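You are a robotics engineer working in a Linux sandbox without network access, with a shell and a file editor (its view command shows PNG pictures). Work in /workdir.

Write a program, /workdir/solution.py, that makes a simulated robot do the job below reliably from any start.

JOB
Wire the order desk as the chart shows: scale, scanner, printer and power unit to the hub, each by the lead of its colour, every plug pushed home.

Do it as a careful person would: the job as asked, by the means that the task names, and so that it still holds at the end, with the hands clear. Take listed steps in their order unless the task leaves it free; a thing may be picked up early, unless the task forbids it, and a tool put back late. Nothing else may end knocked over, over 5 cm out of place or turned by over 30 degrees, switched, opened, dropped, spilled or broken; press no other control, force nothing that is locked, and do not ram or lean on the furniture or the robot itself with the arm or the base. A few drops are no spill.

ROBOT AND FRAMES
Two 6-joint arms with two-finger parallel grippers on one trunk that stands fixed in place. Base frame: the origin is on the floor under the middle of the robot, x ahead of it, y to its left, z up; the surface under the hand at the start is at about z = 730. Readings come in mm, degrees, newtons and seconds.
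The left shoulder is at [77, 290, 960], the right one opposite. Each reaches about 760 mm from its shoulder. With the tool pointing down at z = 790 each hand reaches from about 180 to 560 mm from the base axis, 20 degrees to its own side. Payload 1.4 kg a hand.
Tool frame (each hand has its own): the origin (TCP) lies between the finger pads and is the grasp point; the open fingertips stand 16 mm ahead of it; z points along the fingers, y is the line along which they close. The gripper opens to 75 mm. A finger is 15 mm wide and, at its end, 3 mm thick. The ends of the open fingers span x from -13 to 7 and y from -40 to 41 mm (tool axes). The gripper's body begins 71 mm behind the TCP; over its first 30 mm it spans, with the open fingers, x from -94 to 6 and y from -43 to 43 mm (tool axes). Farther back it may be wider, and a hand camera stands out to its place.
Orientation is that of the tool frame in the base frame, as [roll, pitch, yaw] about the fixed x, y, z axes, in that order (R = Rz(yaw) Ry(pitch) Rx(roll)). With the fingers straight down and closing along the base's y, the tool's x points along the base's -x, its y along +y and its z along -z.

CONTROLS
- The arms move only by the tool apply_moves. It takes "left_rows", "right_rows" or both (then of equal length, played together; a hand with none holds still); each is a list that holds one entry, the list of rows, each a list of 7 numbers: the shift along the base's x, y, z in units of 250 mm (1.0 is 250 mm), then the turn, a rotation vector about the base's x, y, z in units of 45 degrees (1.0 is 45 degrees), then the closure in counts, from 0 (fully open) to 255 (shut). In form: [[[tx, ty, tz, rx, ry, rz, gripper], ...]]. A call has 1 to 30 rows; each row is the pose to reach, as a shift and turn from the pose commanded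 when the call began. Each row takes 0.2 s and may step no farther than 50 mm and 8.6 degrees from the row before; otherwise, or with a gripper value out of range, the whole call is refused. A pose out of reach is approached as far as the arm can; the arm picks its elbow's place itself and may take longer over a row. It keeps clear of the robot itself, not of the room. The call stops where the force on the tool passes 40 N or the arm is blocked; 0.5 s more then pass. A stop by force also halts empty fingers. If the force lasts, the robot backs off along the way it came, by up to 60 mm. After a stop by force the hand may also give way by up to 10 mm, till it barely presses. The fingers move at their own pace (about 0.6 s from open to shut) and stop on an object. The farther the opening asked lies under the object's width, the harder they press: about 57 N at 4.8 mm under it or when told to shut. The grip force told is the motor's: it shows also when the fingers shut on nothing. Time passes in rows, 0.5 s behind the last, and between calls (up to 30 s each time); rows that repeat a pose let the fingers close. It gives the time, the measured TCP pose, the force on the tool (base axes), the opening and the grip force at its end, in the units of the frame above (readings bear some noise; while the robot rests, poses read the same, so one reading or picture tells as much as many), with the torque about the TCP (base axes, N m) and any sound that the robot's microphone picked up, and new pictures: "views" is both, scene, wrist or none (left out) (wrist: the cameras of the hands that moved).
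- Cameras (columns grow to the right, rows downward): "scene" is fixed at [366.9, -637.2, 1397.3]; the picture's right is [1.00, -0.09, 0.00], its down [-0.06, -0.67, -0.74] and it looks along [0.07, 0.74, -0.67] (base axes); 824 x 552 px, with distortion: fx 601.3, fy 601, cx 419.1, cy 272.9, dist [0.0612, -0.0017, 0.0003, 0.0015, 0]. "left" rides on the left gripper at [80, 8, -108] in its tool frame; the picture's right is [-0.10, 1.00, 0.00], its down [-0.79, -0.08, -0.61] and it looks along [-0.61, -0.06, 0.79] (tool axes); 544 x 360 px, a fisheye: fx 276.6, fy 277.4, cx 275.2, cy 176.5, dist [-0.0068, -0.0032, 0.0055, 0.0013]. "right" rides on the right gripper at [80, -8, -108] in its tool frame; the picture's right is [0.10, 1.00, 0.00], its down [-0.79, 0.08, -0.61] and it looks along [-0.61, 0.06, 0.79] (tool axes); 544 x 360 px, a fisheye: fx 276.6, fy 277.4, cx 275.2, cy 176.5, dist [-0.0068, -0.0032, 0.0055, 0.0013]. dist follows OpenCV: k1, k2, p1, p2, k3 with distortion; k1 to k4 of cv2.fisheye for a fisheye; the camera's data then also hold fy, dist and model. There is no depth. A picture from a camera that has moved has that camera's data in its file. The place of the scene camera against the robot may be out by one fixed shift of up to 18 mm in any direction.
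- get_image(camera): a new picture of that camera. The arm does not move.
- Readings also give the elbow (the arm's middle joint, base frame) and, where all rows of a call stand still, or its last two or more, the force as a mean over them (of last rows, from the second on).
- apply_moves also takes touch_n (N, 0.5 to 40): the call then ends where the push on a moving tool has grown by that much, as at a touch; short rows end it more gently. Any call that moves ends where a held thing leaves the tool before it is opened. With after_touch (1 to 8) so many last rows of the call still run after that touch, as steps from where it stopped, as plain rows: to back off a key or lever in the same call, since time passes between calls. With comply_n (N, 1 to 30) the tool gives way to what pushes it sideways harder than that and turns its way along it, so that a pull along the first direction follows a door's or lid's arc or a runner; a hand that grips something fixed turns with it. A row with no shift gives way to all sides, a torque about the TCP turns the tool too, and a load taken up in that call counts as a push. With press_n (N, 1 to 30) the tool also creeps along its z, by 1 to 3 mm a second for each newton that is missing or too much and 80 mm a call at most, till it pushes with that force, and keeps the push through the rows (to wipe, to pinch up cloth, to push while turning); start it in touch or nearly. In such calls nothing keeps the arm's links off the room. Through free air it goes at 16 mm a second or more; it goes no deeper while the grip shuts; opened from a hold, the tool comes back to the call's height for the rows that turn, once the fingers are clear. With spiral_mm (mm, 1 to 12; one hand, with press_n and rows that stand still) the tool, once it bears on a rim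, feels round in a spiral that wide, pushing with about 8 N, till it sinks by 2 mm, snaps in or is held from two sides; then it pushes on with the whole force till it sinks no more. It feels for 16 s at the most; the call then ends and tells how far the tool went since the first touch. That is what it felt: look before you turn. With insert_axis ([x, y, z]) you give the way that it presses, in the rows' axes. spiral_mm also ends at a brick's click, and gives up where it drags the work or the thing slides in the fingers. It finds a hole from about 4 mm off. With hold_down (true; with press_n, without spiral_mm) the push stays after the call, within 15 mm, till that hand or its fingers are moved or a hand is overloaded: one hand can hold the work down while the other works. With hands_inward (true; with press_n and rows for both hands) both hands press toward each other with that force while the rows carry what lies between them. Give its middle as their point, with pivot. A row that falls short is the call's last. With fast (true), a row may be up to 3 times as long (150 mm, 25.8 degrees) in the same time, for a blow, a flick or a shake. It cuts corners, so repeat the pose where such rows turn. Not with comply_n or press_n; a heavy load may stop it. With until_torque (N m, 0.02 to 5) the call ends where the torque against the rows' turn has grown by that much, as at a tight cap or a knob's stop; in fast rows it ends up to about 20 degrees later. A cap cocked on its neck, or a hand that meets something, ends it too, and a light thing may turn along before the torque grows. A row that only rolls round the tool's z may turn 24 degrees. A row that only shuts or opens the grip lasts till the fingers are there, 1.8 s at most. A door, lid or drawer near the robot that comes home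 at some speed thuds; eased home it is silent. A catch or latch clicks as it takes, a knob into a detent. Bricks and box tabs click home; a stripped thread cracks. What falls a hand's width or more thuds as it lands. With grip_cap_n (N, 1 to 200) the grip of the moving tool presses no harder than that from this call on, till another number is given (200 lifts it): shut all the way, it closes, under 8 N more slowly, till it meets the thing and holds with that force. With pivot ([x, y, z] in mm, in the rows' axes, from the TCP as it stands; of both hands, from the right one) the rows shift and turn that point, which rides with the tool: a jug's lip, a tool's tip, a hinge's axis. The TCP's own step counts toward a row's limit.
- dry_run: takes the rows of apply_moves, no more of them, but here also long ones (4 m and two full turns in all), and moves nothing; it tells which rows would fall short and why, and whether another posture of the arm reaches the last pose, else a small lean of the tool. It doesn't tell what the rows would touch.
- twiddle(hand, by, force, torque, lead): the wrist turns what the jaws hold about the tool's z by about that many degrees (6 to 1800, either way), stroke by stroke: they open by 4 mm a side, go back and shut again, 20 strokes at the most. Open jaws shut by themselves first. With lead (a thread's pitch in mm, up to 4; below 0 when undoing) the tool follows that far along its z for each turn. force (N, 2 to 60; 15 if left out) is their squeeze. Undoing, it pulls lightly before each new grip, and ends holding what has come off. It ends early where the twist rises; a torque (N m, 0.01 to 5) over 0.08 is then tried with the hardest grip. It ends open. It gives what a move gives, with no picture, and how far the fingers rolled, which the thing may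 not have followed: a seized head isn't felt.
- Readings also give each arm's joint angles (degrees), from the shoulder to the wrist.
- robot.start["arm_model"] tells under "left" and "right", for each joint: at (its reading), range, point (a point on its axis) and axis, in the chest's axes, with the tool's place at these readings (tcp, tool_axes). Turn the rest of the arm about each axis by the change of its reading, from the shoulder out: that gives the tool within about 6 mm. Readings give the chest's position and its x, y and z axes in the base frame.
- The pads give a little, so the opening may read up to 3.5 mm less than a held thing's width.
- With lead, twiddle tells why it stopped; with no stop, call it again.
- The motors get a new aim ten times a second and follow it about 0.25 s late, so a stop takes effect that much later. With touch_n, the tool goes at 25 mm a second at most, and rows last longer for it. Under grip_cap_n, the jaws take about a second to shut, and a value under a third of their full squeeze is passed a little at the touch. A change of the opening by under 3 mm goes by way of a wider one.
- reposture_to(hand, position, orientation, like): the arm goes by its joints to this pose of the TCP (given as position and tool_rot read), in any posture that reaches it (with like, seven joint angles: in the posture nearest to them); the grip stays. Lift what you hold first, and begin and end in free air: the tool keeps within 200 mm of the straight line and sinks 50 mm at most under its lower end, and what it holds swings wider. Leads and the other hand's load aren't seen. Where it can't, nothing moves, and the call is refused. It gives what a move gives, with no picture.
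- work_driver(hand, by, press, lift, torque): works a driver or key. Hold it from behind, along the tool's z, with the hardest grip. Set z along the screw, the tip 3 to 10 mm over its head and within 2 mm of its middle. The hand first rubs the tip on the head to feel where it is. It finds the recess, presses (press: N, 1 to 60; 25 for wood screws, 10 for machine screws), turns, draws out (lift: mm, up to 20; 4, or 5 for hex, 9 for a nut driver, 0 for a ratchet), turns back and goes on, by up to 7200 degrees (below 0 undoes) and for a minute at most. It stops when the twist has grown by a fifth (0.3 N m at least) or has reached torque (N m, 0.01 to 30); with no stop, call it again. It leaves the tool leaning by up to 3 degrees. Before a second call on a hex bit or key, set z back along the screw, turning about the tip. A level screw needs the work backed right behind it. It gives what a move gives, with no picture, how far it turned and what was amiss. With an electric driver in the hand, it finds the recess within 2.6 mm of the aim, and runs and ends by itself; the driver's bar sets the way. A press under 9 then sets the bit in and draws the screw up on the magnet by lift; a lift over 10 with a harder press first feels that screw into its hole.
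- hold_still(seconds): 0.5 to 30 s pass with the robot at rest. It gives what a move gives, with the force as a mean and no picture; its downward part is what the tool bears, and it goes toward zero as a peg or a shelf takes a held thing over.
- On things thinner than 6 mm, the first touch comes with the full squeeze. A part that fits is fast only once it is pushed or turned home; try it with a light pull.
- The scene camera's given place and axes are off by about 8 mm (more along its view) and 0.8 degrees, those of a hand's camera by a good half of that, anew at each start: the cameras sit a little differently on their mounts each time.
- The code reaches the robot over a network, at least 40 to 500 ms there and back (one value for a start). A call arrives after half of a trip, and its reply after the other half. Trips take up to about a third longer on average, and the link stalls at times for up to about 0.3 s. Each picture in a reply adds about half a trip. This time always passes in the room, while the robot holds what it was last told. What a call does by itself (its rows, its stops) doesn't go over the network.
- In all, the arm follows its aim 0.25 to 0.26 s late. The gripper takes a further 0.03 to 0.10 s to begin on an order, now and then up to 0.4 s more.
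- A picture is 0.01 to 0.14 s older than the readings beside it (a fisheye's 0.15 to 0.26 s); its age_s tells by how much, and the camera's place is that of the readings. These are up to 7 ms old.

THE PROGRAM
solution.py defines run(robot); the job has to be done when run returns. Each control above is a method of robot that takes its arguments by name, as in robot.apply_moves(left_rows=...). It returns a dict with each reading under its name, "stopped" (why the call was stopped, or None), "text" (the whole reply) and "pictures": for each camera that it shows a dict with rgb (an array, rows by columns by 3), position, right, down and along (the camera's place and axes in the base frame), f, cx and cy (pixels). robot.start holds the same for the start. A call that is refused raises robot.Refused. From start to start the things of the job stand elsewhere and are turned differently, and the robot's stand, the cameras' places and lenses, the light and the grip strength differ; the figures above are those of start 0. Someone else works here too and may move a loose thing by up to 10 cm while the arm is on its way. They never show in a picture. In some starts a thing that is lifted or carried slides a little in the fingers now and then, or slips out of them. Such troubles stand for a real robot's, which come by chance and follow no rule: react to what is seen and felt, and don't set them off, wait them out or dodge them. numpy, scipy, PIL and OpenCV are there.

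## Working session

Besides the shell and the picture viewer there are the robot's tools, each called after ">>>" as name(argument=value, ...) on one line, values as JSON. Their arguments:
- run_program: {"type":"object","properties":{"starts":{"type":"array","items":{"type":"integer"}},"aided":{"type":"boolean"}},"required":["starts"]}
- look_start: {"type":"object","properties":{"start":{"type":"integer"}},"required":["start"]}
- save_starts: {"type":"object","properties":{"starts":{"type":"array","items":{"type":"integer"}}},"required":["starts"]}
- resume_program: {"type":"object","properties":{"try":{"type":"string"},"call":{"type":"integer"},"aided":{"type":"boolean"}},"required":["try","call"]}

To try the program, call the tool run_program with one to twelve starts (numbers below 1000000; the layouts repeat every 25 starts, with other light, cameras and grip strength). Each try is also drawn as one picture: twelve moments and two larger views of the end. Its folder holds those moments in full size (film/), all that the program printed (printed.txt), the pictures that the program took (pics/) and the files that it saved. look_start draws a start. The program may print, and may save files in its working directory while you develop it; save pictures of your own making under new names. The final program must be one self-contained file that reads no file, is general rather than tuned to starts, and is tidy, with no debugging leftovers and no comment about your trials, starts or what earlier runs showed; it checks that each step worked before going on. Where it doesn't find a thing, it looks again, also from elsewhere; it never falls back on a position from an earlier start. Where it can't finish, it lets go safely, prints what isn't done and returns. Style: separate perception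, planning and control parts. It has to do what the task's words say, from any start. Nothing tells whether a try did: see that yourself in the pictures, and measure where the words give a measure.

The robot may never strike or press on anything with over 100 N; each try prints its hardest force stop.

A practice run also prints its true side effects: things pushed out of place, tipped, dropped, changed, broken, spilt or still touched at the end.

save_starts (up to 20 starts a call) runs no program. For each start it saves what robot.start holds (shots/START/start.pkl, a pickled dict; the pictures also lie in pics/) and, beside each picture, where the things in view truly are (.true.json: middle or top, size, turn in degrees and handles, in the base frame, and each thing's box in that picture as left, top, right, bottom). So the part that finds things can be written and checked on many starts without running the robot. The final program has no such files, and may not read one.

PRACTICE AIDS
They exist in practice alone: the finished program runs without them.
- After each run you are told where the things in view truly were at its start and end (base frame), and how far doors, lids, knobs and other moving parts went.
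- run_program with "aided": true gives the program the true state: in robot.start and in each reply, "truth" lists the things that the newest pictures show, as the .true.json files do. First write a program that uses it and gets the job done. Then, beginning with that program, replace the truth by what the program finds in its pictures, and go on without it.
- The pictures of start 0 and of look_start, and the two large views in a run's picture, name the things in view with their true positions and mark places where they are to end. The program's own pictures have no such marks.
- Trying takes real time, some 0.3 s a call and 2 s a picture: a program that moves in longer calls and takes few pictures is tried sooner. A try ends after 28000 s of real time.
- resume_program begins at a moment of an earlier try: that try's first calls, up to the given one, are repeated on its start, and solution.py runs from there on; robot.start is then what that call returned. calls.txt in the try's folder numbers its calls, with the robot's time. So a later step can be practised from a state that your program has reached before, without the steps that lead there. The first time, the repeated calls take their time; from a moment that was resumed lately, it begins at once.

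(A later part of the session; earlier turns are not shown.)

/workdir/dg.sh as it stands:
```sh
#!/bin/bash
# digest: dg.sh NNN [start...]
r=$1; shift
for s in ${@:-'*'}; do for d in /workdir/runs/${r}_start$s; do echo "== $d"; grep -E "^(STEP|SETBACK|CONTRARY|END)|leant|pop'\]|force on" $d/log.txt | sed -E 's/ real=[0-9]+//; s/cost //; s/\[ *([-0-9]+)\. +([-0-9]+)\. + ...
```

>>> run_program(starts=[203,217,223,201,220,208,212,207,216,213,210,200])

```text
start 203: the program ran to its end; ended at 765 s after 467 calls; force stops 0; side effects: none; picture: runs/039_start203/film.png
truly, at the start (base frame, mm): red lead middle [408.0, 231.0, 734.0]; red plug middle [461.0, 312.0, 736.0], turned -54.0 degrees; red plug middle [501.0, 244.0, 735.0], turned -59.0 degrees; yellow lead middle [407.0, 350.0, 732.0]; yellow plug middle [457.0, 470.0, 734.0], turned -65.0 degrees; yellow plug middle [534.0, 312.0, 735.0], turned -64.0 degrees; blue lead middle [344.0, -190.0, 732.0]; blue plug middle [450.0, -272.0, 736.0], turned -87.0 degrees; blue plug middle [439.0, -96.0, 736.0], turned -87.0 degrees; white lead middle [390.0, -19.0, 733.0]; white plug middle [473.0, -63.0, 736.0], turned -95.0 degrees; white plug middle [480.0, 9.0, 736.0], turned -95.0 degrees; postal scale middle [675.0, 377.0, 768.0], turned -87.0 degrees
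truly, at the end (base frame, mm): red lead middle [437.0, 212.0, 753.0]; red plug middle [523.0, 241.0, 770.0], turned -89.0 degrees; red plug middle [520.0, 168.0, 769.0], turned -90.0 degrees; yellow lead middle [457.0, 229.0, 748.0]; yellow plug middle [574.0, 320.0, 769.0], turned -91.0 degrees; yellow plug middle [521.0, 123.0, 770.0], turned -90.0 degrees; blue lead middle [447.0, -17.0, 757.0]; blue plug middle [567.0, -117.0, 770.0], turned -105.0 degrees; blue plug middle [523.0, 77.0, 770.0], turned -90.0 degrees; white lead middle [436.0, -6.0, 753.0]; white plug middle [521.0, -41.0, 770.0], turned -90.0 degrees; white plug middle [521.0, 31.0, 770.0], turned -90.0 degrees; slip printer middle [654.0, -187.0, 794.0], turned -105.0 degrees; postal scale middle [681.0, 382.0, 768.0], turned -91.0 degrees
1 setbacks; All eight plugs are home.

start 217: the program ran to its end; ended at 595 s after 337 calls; force stops 0; side effects: none; picture: runs/039_start217/film.png
truly, at the start (base frame, mm): red lead middle [351.0, 108.0, 733.0]; red plug middle [437.0, 152.0, 736.0], turned -85.0 degrees; red plug middle [441.0, 80.0, 735.0], turned -85.0 degrees; yellow lead middle [322.0, 211.0, 733.0]; yellow plug middle [425.0, 293.0, 734.0], turned -93.0 degrees; yellow plug middle [415.0, 117.0, 735.0], turned -93.0 degrees; blue lead middle [225.0, -85.0, 733.0]; blue plug middle [318.0, -182.0, 736.0], turned -95.0 degrees; blue plug middle [333.0, -8.0, 736.0], turned -95.0 degrees; white lead middle [350.0, 2.0, 733.0]; white plug middle [439.0, -28.0, 736.0], turned -86.0 degrees; white plug middle [434.0, 44.0, 736.0], turned -86.0 degrees; slip printer middle [558.0, -206.0, 794.0], turned -93.0 degrees; postal scale middle [615.0, 333.0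, 768.0], turned -89.0 degrees
truly, at the end (base frame, mm): red lead middle [387.0, 153.0, 752.0]; red plug middle [473.0, 191.0, 770.0], turned -90.0 degrees; red plug middle [470.0, 119.0, 770.0], turned -90.0 degrees; yellow lead middle [397.0, 177.0, 755.0]; yellow plug middle [510.0, 268.0, 770.0], turned -89.0 degrees; yellow plug middle [471.0, 73.0, 770.0], turned -90.0 degrees; blue lead middle [369.0, -61.0, 749.0]; blue plug middle [459.0, -156.0, 770.0], turned -93.0 degrees; blue plug middle [472.0, 27.0, 770.0], turned -90.0 degrees; white lead middle [385.0, -54.0, 758.0]; white plug middle [471.0, -91.0, 770.0], turned -90.0 degrees; white plug middle [471.0, -19.0, 770.0], turned -90.0 degrees; slip printer middle [558.0, -206.0, 794.0], turned -93.0 degrees; postal scale middle [615.0, 333.0, 768.0], turned -89.0 degrees
0 setbacks; All eight plugs are home.

start 223: the program ran to its end; ended at 983 s after 475 calls; force stops 0; side effects: none; picture: runs/039_start223/film.png
truly, at the start (base frame, mm): red lead middle [311.0, 50.0, 734.0]; red plug middle [339.0, 142.0, 736.0], turned -42.0 degrees; red plug middle [411.0, 76.0, 735.0], turned -55.0 degrees; yellow lead middle [320.0, 302.0, 732.0]; yellow plug middle [414.0, 393.0, 734.0], turned -88.0 degrees; yellow plug middle [421.0, 217.0, 735.0], turned -88.0 degrees; blue lead middle [299.0, -177.0, 732.0]; blue plug middle [390.0, -275.0, 736.0], turned -96.0 degrees; blue plug middle [408.0, -100.0, 736.0], turned -96.0 degrees; white lead middle [313.0, 31.0, 734.0]; white plug middle [365.0, -42.0, 736.0], turned -119.0 degrees; white plug middle [409.0, 15.0, 737.0], turned -118.0 degrees; postal scale middle [563.0, 340.0, 768.0], turned -85.0 degrees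; slip printer middle [574.0, -227.0, 794.0], turned -109.0 degrees
truly, at the end (base frame, mm): red lead middle [387.0, 152.0, 752.0]; red plug middle [473.0, 191.0, 769.0], turned -90.0 degrees; red plug middle [470.0, 119.0, 770.0], turned -90.0 degrees; yellow lead middle [373.0, 169.0, 751.0]; yellow plug middle [463.0, 269.0, 770.0], turned -87.0 degrees; yellow plug middle [470.0, 73.0, 770.0], turned -90.0 degrees; blue lead middle [383.0, -57.0, 752.0]; blue plug middle [491.0, -152.0, 770.0], turned -109.0 degrees; blue plug middle [473.0, 27.0, 770.0], turned -90.0 degrees; white lead middle [386.0, -52.0, 753.0]; white plug middle [471.0, -91.0, 770.0], turned -91.0 degrees; white plug middle [471.0, -19.0, 770.0], turned -90.0 degrees; slip printer middle [574.0, -227.0, 794.0], turned -109.0 degrees; postal scale middle [563.0, 340.0, 768.0], turned -85.0 degrees
2 setbacks; All eight plugs are home.

start 201: the program ran to its end; ended at 636 s after 299 calls; force stops 0; side effects: none; picture: runs/039_start201/film.png
truly, at the start (base frame, mm): red lead middle [307.0, -57.0, 736.0]; red plug middle [405.0, -50.0, 736.0], turned -109.0 degrees; red plug middle [374.0, -120.0, 735.0], turned -107.0 degrees; yellow lead middle [244.0, 230.0, 732.0]; yellow plug middle [342.0, 317.0, 734.0], turned -91.0 degrees; yellow plug middle [341.0, 141.0, 735.0], turned -91.0 degrees; blue lead middle [266.0, -309.0, 732.0]; blue plug middle [378.0, -381.0, 736.0], turned -82.0 degrees; blue plug middle [352.0, -207.0, 736.0], turned -82.0 degrees; white lead middle [310.0, -58.0, 733.0]; white plug middle [407.0, -84.0, 736.0], turned -87.0 degrees; white plug middle [384.0, -12.0, 736.0], turned -83.0 degrees; slip printer middle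 [563.0, -307.0, 794.0], turned -84.0 degrees; postal scale middle [576.0, 231.0, 768.0], turned -91.0 degrees
truly, at the end (base frame, mm): red lead middle [336.0, 54.0, 753.0]; red plug middle [423.0, 91.0, 770.0], turned -90.0 degrees; red plug middle [420.0, 19.0, 770.0], turned -90.0 degrees; yellow lead middle [352.0, 79.0, 757.0]; yellow plug middle [469.0, 168.0, 769.0], turned -91.0 degrees; yellow plug middle [420.0, -27.0, 770.0], turned -90.0 degrees; blue lead middle [345.0, -181.0, 756.0]; blue plug middle [458.0, -271.0, 770.0], turned -84.0 degrees; blue plug middle [422.0, -73.0, 770.0], turned -90.0 degrees; white lead middle [336.0, -153.0, 754.0]; white plug middle [421.0, -191.0, 770.0], turned -90.0 degrees; white plug middle [421.0, -119.0, 770.0], turned -90.0 degrees; slip printer middle [564.0, -306.0, 794.0], turned -85.0 degrees; postal scale middle [576.0, 231.0, 768.0], turned -91.0 degrees
0 setbacks; All eight plugs are home.

start 220: the program ran to its end; ended at 595 s after 350 calls; force stops 0; side effects: none; picture: runs/039_start220/film.png
truly, at the start (base frame, mm): red lead middle [345.0, 21.0, 733.0]; red plug middle [440.0, 11.0, 736.0], turned -118.0 degrees; red plug middle [405.0, -51.0, 735.0], turned -117.0 degrees; yellow lead middle [366.0, 164.0, 732.0]; yellow plug middle [460.0, 256.0, 734.0], turned -88.0 degrees; yellow plug middle [468.0, 80.0, 735.0], turned -88.0 degrees; blue lead middle [333.0, -287.0, 734.0]; blue plug middle [389.0, -409.0, 736.0], turned -114.0 degrees; blue plug middle [460.0, -248.0, 736.0], turned -114.0 degrees; white lead middle [340.0, -201.0, 733.0]; white plug middle [433.0, -192.0, 737.0], turned -63.0 degrees; white plug middle [400.0, -128.0, 736.0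], turned -61.0 degrees; slip printer middle [640.0, -358.0, 794.0], turned -87.0 degrees; postal scale middle [623.0, 192.0, 768.0], turned -81.0 degrees
truly, at the end (base frame, mm): red lead middle [436.0, 4.0, 753.0]; red plug middle [523.0, 41.0, 770.0], turned -90.0 degrees; red plug middle [520.0, -31.0, 770.0], turned -90.0 degrees; yellow lead middle [429.0, 14.0, 752.0]; yellow plug middle [528.0, 112.0, 770.0], turned -81.0 degrees; yellow plug middle [520.0, -77.0, 770.0], turned -90.0 degrees; blue lead middle [433.0, -225.0, 753.0]; blue plug middle [536.0, -318.0, 770.0], turned -87.0 degrees; blue plug middle [522.0, -123.0, 770.0], turned -90.0 degrees; white lead middle [436.0, -203.0, 753.0]; white plug middle [521.0, -241.0, 770.0], turned -90.0 degrees; white plug middle [521.0, -169.0, 770.0], turned -91.0 degrees; postal scale middle [623.0, 192.0, 768.0], turned -81.0 degrees; slip printer middle [640.0, -358.0, 794.0], turned -87.0 degrees
0 setbacks; All eight plugs are home.

start 208: the program ran to its end; ended at 416 s after 279 calls; force stops 0; side effects: none; picture: runs/039_start208/film.png
truly, at the start (base frame, mm): red lead middle [295.0, 66.0, 733.0]; red plug middle [355.0, 141.0, 736.0], turned -61.0 degrees; red plug middle [388.0, 77.0, 735.0], turned -60.0 degrees; yellow lead middle [313.0, 287.0, 732.0]; yellow plug middle [402.0, 384.0, 734.0], turned -85.0 degrees; yellow plug middle [419.0, 209.0, 735.0], turned -85.0 degrees; blue lead middle [277.0, -255.0, 732.0]; blue plug middle [407.0, -283.0, 736.0], turned -61.0 degrees; blue plug middle [321.0, -129.0, 736.0], turned -61.0 degrees; white lead middle [335.0, -66.0, 733.0]; white plug middle [426.0, -87.0, 736.0], turned -80.0 degrees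; white plug middle [414.0, -16.0, 736.0], turned -80.0 degrees; slip printer middle [587.0, -212.0, 794.0], turned -88.0 degrees; postal scale middle [566.0, 339.0, 768.0], turned -88.0 degrees
truly, at the end (base frame, mm): red lead middle [386.0, 153.0, 753.0]; red plug middle [473.0, 191.0, 770.0], turned -89.0 degrees; red plug middle [471.0, 119.0, 770.0], turned -90.0 degrees; yellow lead middle [373.0, 171.0, 753.0]; yellow plug middle [462.0, 272.0, 770.0], turned -88.0 degrees; yellow plug middle [471.0, 73.0, 770.0], turned -90.0 degrees; blue lead middle [382.0, -76.0, 755.0]; blue plug middle [483.0, -172.0, 770.0], turned -88.0 degrees; blue plug middle [472.0, 27.0, 770.0], turned -90.0 degrees; white lead middle [386.0, -52.0, 755.0]; white plug middle [471.0, -91.0, 770.0], turned -91.0 degrees; white plug middle [471.0, -19.0, 770.0], turned -90.0 degrees; postal scale middle [566.0, 339.0, 768.0], turned -88.0 degrees; slip printer middle [587.0, -212.0, 794.0], turned -88.0 degrees
0 setbacks; All eight plugs are home.

start 212: the program ran to its end; ended at 471 s after 290 calls; force stops 1, the hardest at 40 N; side effects: none; picture: runs/039_start212/film.png
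truly, at the start (base frame, mm): red lead middle [387.0, 130.0, 733.0]; red plug middle [483.0, 121.0, 736.0], turned -117.0 degrees; red plug middle [447.0, 58.0, 735.0], turned -117.0 degrees; yellow lead middle [344.0, 296.0, 732.0]; yellow plug middle [449.0, 374.0, 734.0], turned -96.0 degrees; yellow plug middle [433.0, 199.0, 735.0], turned -96.0 degrees; blue lead middle [373.0, -111.0, 732.0]; blue plug middle [470.0, -202.0, 736.0], turned -92.0 degrees; blue plug middle [475.0, -26.0, 736.0], turned -92.0 degrees; white lead middle [412.0, -102.0, 733.0]; white plug middle [492.0, -151.0, 736.0], turned -99.0 degrees; white plug middle [503.0, -80.0, 736.0], turned -99.0 degrees; postal scale middle [637.0, 340.0, 768.0], turned -84.0 degrees
truly, at the end (base frame, mm): red lead middle [436.0, 154.0, 753.0]; red plug middle [523.0, 191.0, 770.0], turned -90.0 degrees; red plug middle [520.0, 119.0, 769.0], turned -90.0 degrees; yellow lead middle [436.0, 171.0, 754.0]; yellow plug middle [539.0, 267.0, 770.0], turned -85.0 degrees; yellow plug middle [520.0, 73.0, 770.0], turned -90.0 degrees; blue lead middle [429.0, -71.0, 754.0]; blue plug middle [529.0, -163.0, 770.0], turned -88.0 degrees; blue plug middle [523.0, 27.0, 770.0], turned -90.0 degrees; white lead middle [436.0, -54.0, 755.0]; white plug middle [521.0, -91.0, 770.0], turned -90.0 degrees; white plug middle [521.0, -19.0, 770.0], turned -90.0 degrees; slip printer middle [633.0, -203.0, 794.0], turned -88.0 degrees; postal scale middle [639.0, 341.0, 768.0], turned -85.0 degrees
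0 setbacks; All eight plugs are home.

start 207: the program ran to its end; ended at 540 s after 332 calls; force stops 0; side effects: none; picture: runs/039_start207/film.png
truly, at the start (base frame, mm): red lead middle [325.0, 70.0, 733.0]; red plug middle [406.0, 119.0, 736.0], turned -81.0 degrees; red plug middle [416.0, 48.0, 735.0], turned -81.0 degrees; yellow lead middle [214.0, 81.0, 732.0]; yellow plug middle [288.0, 189.0, 734.0], turned -77.0 degrees; yellow plug middle [330.0, 18.0, 735.0], turned -77.0 degrees; blue lead middle [305.0, -373.0, 732.0]; blue plug middle [424.0, -433.0, 736.0], turned -75.0 degrees; blue plug middle [380.0, -263.0, 736.0], turned -75.0 degrees; white lead middle [332.0, -44.0, 733.0]; white plug middle [414.0, -89.0, 736.0], turned -96.0 degrees; white plug middle [422.0, -18.0, 736.0], turned -96.0 degrees; slip printer middle [568.0, -311.0, 794.0], turned -92.0 degrees; postal scale middle [563.0, 253.0, 768.0], turned -78.0 degrees
truly, at the end (base frame, mm): red lead middle [387.0, 56.0, 752.0]; red plug middle [473.0, 91.0, 770.0], turned -90.0 degrees; red plug middle [470.0, 19.0, 769.0], turned -90.0 degrees; yellow lead middle [378.0, 64.0, 751.0]; yellow plug middle [474.0, 169.0, 770.0], turned -78.0 degrees; yellow plug middle [470.0, -27.0, 769.0], turned -90.0 degrees; blue lead middle [377.0, -178.0, 747.0]; blue plug middle [466.0, -264.0, 769.0], turned -91.0 degrees; blue plug middle [472.0, -73.0, 770.0], turned -90.0 degrees; white lead middle [387.0, -153.0, 751.0]; white plug middle [471.0, -191.0, 770.0], turned -90.0 degrees; white plug middle [471.0, -119.0, 770.0], turned -90.0 degrees; postal scale middle [564.0, 254.0, 768.0], turned -78.0 degrees; slip printer middle [568.0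, -311.0, 794.0], turned -92.0 degrees
3 setbacks; All eight plugs are home.

start 216: the program ran to its end; ended at 516 s after 294 calls; force stops 0; side effects: none; picture: runs/039_start216/film.png
truly, at the start (base frame, mm): red lead middle [268.0, 39.0, 733.0]; red plug middle [350.0, 89.0, 736.0], turned -81.0 degrees; red plug middle [359.0, 17.0, 735.0], turned -81.0 degrees; yellow lead middle [301.0, 231.0, 732.0]; yellow plug middle [395.0, 323.0, 734.0], turned -88.0 degrees; yellow plug middle [402.0, 147.0, 735.0], turned -88.0 degrees; blue lead middle [247.0, -259.0, 732.0]; blue plug middle [357.0, -334.0, 736.0], turned -83.0 degrees; blue plug middle [335.0, -159.0, 736.0], turned -83.0 degrees; white lead middle [353.0, -52.0, 733.0]; white plug middle [436.0, -95.0, 736.0], turned -95.0 degrees; white plug middle [442.0, -23.0, 736.0], turned -95.0 degrees; slip printer middle [547.0, -264.0, 794.0], turned -95.0 degrees; postal scale middle [549.0, 296.0, 768.0], turned -84.0 degrees
truly, at the end (base frame, mm): red lead middle [385.0, 105.0, 758.0]; red plug middle [473.0, 141.0, 770.0], turned -90.0 degrees; red plug middle [470.0, 69.0, 770.0], turned -90.0 degrees; yellow lead middle [369.0, 116.0, 749.0]; yellow plug middle [451.0, 221.0, 770.0], turned -84.0 degrees; yellow plug middle [470.0, 23.0, 770.0], turned -90.0 degrees; blue lead middle [365.0, -112.0, 748.0]; blue plug middle [449.0, -212.0, 769.0], turned -94.0 degrees; blue plug middle [472.0, -23.0, 770.0], turned -90.0 degrees; white lead middle [385.0, -104.0, 759.0]; white plug middle [471.0, -141.0, 770.0], turned -90.0 degrees; white plug middle [471.0, -69.0, 770.0], turned -90.0 degrees; slip printer middle [548.0, -264.0, 794.0], turned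 -95.0 degrees; postal scale middle [549.0, 296.0, 768.0], turned -84.0 degrees
0 setbacks; All eight plugs are home.

start 213: the program ran to its end; ended at 513 s after 314 calls; force stops 0; side effects: none; picture: runs/039_start213/film.png
truly, at the start (base frame, mm): red lead middle [351.0, 13.0, 733.0]; red plug middle [430.0, 66.0, 736.0], turned -78.0 degrees; red plug middle [443.0, -5.0, 735.0], turned -78.0 degrees; yellow lead middle [232.0, 189.0, 732.0]; yellow plug middle [343.0, 259.0, 734.0], turned -100.0 degrees; yellow plug middle [314.0, 85.0, 735.0], turned -100.0 degrees; blue lead middle [318.0, -338.0, 732.0]; blue plug middle [419.0, -424.0, 736.0], turned -89.0 degrees; blue plug middle [417.0, -248.0, 736.0], turned -89.0 degrees; white lead middle [364.0, -146.0, 733.0]; white plug middle [458.0, -144.0, 736.0], turned -66.0 degrees; white plug middle [429.0, -78.0, 736.0], turned -66.0 degrees; postal scale middle [567.0, 246.0, 768.0], turned -70.0 degrees; slip printer middle [591.0, -318.0, 794.0], turned -94.0 degrees
truly, at the end (base frame, mm): red lead middle [387.0, 54.0, 753.0]; red plug middle [473.0, 91.0, 770.0], turned -90.0 degrees; red plug middle [470.0, 19.0, 770.0], turned -90.0 degrees; yellow lead middle [386.0, 71.0, 754.0]; yellow plug middle [489.0, 175.0, 770.0], turned -79.0 degrees; yellow plug middle [470.0, -27.0, 770.0], turned -90.0 degrees; blue lead middle [386.0, -170.0, 754.0]; blue plug middle [493.0, -265.0, 770.0], turned -95.0 degrees; blue plug middle [473.0, -73.0, 770.0], turned -90.0 degrees; white lead middle [386.0, -153.0, 754.0]; white plug middle [471.0, -191.0, 770.0], turned -90.0 degrees; white plug middle [471.0, -119.0, 770.0], turned -90.0 degrees; postal scale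 middle [580.0, 259.0, 768.0], turned -79.0 degrees; slip printer middle [592.0, -317.0, 794.0], turned -95.0 degrees
0 setbacks; All eight plugs are home.

start 210: the program ran to its end; ended at 503 s after 287 calls; force stops 0; side effects: none; picture: runs/039_start210/film.png
truly, at the start (base frame, mm): red lead middle [383.0, -57.0, 733.0]; red plug middle [459.0, 2.0, 736.0], turned -74.0 degrees; red plug middle [475.0, -68.0, 735.0], turned -74.0 degrees; yellow lead middle [367.0, 139.0, 732.0]; yellow plug middle [414.0, 261.0, 734.0], turned -63.0 degrees; yellow plug middle [494.0, 104.0, 735.0], turned -63.0 degrees; blue lead middle [384.0, -329.0, 732.0]; blue plug middle [476.0, -426.0, 736.0], turned -95.0 degrees; blue plug middle [492.0, -250.0, 736.0], turned -95.0 degrees; white lead middle [359.0, -125.0, 734.0]; white plug middle [445.0, -178.0, 736.0], turned -105.0 degrees; white plug middle [445.0, -90.0, 737.0], turned -89.0 degrees; slip printer middle [613.0, -369.0, 794.0], turned -92.0 degrees; postal scale middle [638.0, 196.0, 768.0], turned -81.0 degrees
truly, at the end (base frame, mm): red lead middle [436.0, 3.0, 752.0]; red plug middle [523.0, 40.0, 770.0], turned -89.0 degrees; red plug middle [520.0, -31.0, 770.0], turned -90.0 degrees; yellow lead middle [438.0, 19.0, 754.0]; yellow plug middle [543.0, 117.0, 770.0], turned -82.0 degrees; yellow plug middle [520.0, -77.0, 770.0], turned -90.0 degrees; blue lead middle [422.0, -220.0, 748.0]; blue plug middle [512.0, -322.0, 770.0], turned -92.0 degrees; blue plug middle [522.0, -123.0, 770.0], turned -90.0 degrees; white lead middle [435.0, -204.0, 758.0]; white plug middle [521.0, -241.0, 770.0], turned -90.0 degrees; white plug middle [521.0, -169.0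, 770.0], turned -90.0 degrees; slip printer middle [613.0, -369.0, 794.0], turned -92.0 degrees; postal scale middle [638.0, 196.0, 768.0], turned -81.0 degrees
0 setbacks; All eight plugs are home.

start 200: the program ran to its end; ended at 523 s after 291 calls; force stops 0; side effects: none; picture: runs/039_start200/film.png
truly, at the start (base frame, mm): red lead middle [350.0, 150.0, 733.0]; red plug middle [445.0, 164.0, 736.0], turned -104.0 degrees; red plug middle [426.0, 95.0, 735.0], turned -103.0 degrees; yellow lead middle [396.0, 335.0, 732.0]; yellow plug middle [500.0, 415.0, 734.0], turned -95.0 degrees; yellow plug middle [486.0, 239.0, 735.0], turned -95.0 degrees; blue lead middle [348.0, -180.0, 732.0]; blue plug middle [433.0, -283.0, 736.0], turned -99.0 degrees; blue plug middle [462.0, -109.0, 736.0], turned -99.0 degrees; white lead middle [397.0, 35.0, 733.0]; white plug middle [477.0, -14.0, 736.0], turned -99.0 degrees; white plug middle [489.0, 56.0, 736.0], turned -100.0 degrees; slip printer middle [635.0, -228.0, 794.0], turned -97.0 degrees
truly, at the end (base frame, mm): red lead middle [436.0, 154.0, 753.0]; red plug middle [523.0, 191.0, 770.0], turned -90.0 degrees; red plug middle [520.0, 119.0, 770.0], turned -90.0 degrees; yellow lead middle [455.0, 178.0, 757.0]; yellow plug middle [575.0, 275.0, 770.0], turned -82.0 degrees; yellow plug middle [521.0, 73.0, 770.0], turned -90.0 degrees; blue lead middle [434.0, -71.0, 754.0]; blue plug middle [539.0, -172.0, 770.0], turned -97.0 degrees; blue plug middle [523.0, 27.0, 770.0], turned -90.0 degrees; white lead middle [436.0, -54.0, 753.0]; white plug middle [521.0, -91.0, 770.0], turned -90.0 degrees; white plug middle [521.0, -19.0, 770.0], turned -90.0 degrees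; slip printer middle [635.0, -228.0, 794.0], turned -97.0 degrees; postal scale middle [671.0, 353.0, 768.0], turned -82.0 degrees
0 setbacks; All eight plugs are home.
```

```bash
cd /workdir && cp -r src src_039 && ls && ls src && wc -l src/*.py && ./dg.sh 039 203 223 207 | head -200
```

```text
A.pkl
A_keep.pkl
T.pkl
T0.pkl
__pycache__
ba0.py
ba1.pkl
ba1.py
ba2.py
banks.py
boot.py
build.py
build_t.py
build_t2.py
build_t3.py
cal_lead.py
cal_plug.py
cal_plug2.py
clean_t.py
dev.py
dg.sh
ds.py
ed.py
ev_find.py
ev_show.py
ev_sum.py
exp.py
first.pkl
fr.py
fr2.py
fr3.py
fr4.py
geo.py
grip.py
head.py
head2.py
headviews.pkl
inh.py
kin.py
lay.py
lg.sh
lib.py
meas_t.py
mom.py
moments.pkl
mont.py
mv.py
off.py
pics
pl.py
plv.py
probe.py
runs
rv.py
sb.sh
sets.pkl
shim.py
shots
sol_013.py
solution.py
src
src_013
src_020
src_024
src_026
src_029
src_030
src_036
src_037
src_039
src_A
start0
t1.py
t_find.py
top.py
v
a_head.py
b_print.py
b_things.py
b_zarm.py
c_view.py
d_fronts.py
e_hand.py
f_desk.py
g_plugs.py
h_find.py
h_lead.py
i_lead.py
i_plan.py
k_hand.py
l_job.py
    89 src/a_head.py
    70 src/b_print.py
   147 src/b_things.py
    51 src/b_zarm.py
    82 src/c_view.py
   118 src/d_fronts.py
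    61 src/e_hand.py
   186 src/f_desk.py
    91 src/g_plugs.py
   262 src/h_find.py
   171 src/h_lead.py
   125 src/i_lead.py
   447 src/i_plan.py
   144 src/k_hand.py
   600 src/l_job.py
  2644 total
== /workdir/runs/039_start203
shove
#26 t=38 plug r/sca left tilt 50 0.4 (463,309) yaw 37 
#59 t=106 draw r/hub left tilt 5 5.5 (423,185) yaw 3 SPOT (401,153) 
#76 t=141 move y/sca left tilt 35 3.7 (463,470) yaw 25 SPOT (497,380) 
#96 t=173 move r/hub left tilt 35 3.8 (483,166) yaw -9 SPOT (419,86) 
#122 t=218 move r/hub left tilt 35 6.0 (415,86) yaw -42 SPOT (499,165) 
#146 t=261 draw r/hub left tilt 5 10.2 (431,169) yaw -12 SPOT (441,77) 
#164 t=297 unplug r/sca left tilt 50 7.4 (522,239) yaw -0 SPOT (460,199) 
   => the plug does not come out
#184 t=344 unplug r/sca left tilt 50 11.6 (522,239) yaw -0 SPOT (480,199) 
 #194 t=379 l 4 [465.9, 245.8, 745.8] F [-0.1, 0.1, -0.4] gap 10.6 ['heard: pop']
#207 t=395 plug r/hub left tilt 46 0.0 (458,117) yaw 9 
#236 t=437 plug y/hub left tilt 50 SKEW -25 2.3 (537,309) yaw 27 
#264 t=477 draw r/sca left tilt 5 6.6 (402,239) yaw 42 SPOT (365,246) cy0.9
#281 t=509 plug b/hub left tilt 42 0.0 (438,-97) yaw 4 
#311 t=556 move r/sca left tilt 35 2.8 (475,252) yaw 14 SPOT (480,239) 
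#333 t=590 plug y/sca left tilt 42 0.3 (471,361) yaw 30 
#358 t=624 plug r/sca left tilt 50 0.7 (510,250) yaw 3 
#383 t=661 plug b/pri right tilt 42 0.8 (434,-199) yaw -50 
#407 t=692 plug w/pow right tilt 42 0.0 (475,-64) yaw -5 
#429 t=718 plug w/hub right tilt 42 0.0 (490,13) yaw -4 
END t=761 {'snap': 9, 'pop': 1} []
== /workdir/runs/039_start223
#14 t=21 move b/hub left tilt 35 3.7 (408,-98) yaw -7 SPOT (409,-158) 
#39 t=91 move y/hub left tilt 35 3.8 (422,219) yaw 2 SPOT (448,255) 
#64 t=158 move w/hub left tilt 35 4.8 (411,17) yaw -30 SPOT (369,83) sr0.7
#90 t=227 move r/hub left tilt 20 7.2 (398,73) yaw 36 SPOT (408,133) cw2.8 sw0.9
#115 t=294 move w/pow left tilt 35 7.1 (351,10) yaw -36 SPOT (409,-49) sr3.5
#138 t=359 move r/sca right tilt 35 7.7 (322,98) yaw 71 SPOT (369,158) sw2.5
#165 t=431 plug r/hub left tilt 46 0.4 (369,95) yaw 0 
#193 t=477 move r/sca left tilt 35 4.9 (390,199) yaw 37 SPOT (449,193) 
#216 t=539 plug w/hub right tilt 42 0.2 (392,73) yaw 21 
#246 t=586 draw b/hub right tilt 5 5.5 (332,-144) yaw -19 SPOT (296,-148) 
#260 t=616 plug y/sca left tilt 42 2.1 (416,396) yaw 1 
#287 t=658 plug y/hub left tilt 50 4.4 (433,247) yaw 42 cr2.0 cy1.3
#317 t=714 plug b/pri right tilt 42 2.8 (390,-276) yaw 9 
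   => the plug sits badly in the fingers
#337 t=744 plug r/sca left tilt 50 0.1 (438,194) yaw 15 
   => the plug sits badly in the fingers
#357 t=781 plug r/sca left tilt 50 3.0 (420,196) yaw 17 
#383 t=835 plug b/pri right tilt 42 3.1 (407,-241) yaw 8 
#408 t=880 plug b/hub left tilt 42 1.3 (359,-112) yaw -62 
#435 t=925 plug w/pow right tilt 42 0.0 (432,-76) yaw -8 
END t=979 {'snap': 8, 'pop': 0} []
== /workdir/runs/039_start207
#13 t=19 move w/pow left tilt 35 3.4 (417,-90) yaw -7 SPOT (390,-192) 
   => the arm falls short
#39 t=86 move y/sca left tilt 5 4.6 (292,189) yaw 15 SPOT (391,170) 
#58 t=121 plug r/sca left tilt 50 0.0 (407,117) yaw 9 
#86 t=164 plug w/hub right tilt 42 0.2 (396,-52) yaw 23 
#115 t=209 plug y/sca left tilt 42 2.2 (379,167) yaw 6 
#146 t=258 plug y/hub right tilt 42 0.2 (338,11) yaw -18 
#173 t=300 plug r/hub left tilt 46 0.0 (454,22) yaw -5 
#197 t=334 plug b/pri right tilt 42 1.9 (424,-435) yaw 15 
   => the plug has slid in the fingers
#219 t=366 draw b/hub right tilt 5 5.5 (300,-233) yaw 19 SPOT (354,-230) 
#233 t=392 plug b/pri right tilt 42 3.0 (408,-415) yaw -6 
#258 t=429 plug b/hub right tilt 50 7.3 (439,-243) yaw -23 cb6.6
   => the fingers do not get down to the plug
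#269 t=447 plug b/hub right tilt 50 4.3 (439,-242) yaw -26 cb1.0
#294 t=486 plug w/pow right tilt 42 0.5 (390,-207) yaw -38 
END t=537 {'snap': 8, 'pop': 0} []
```

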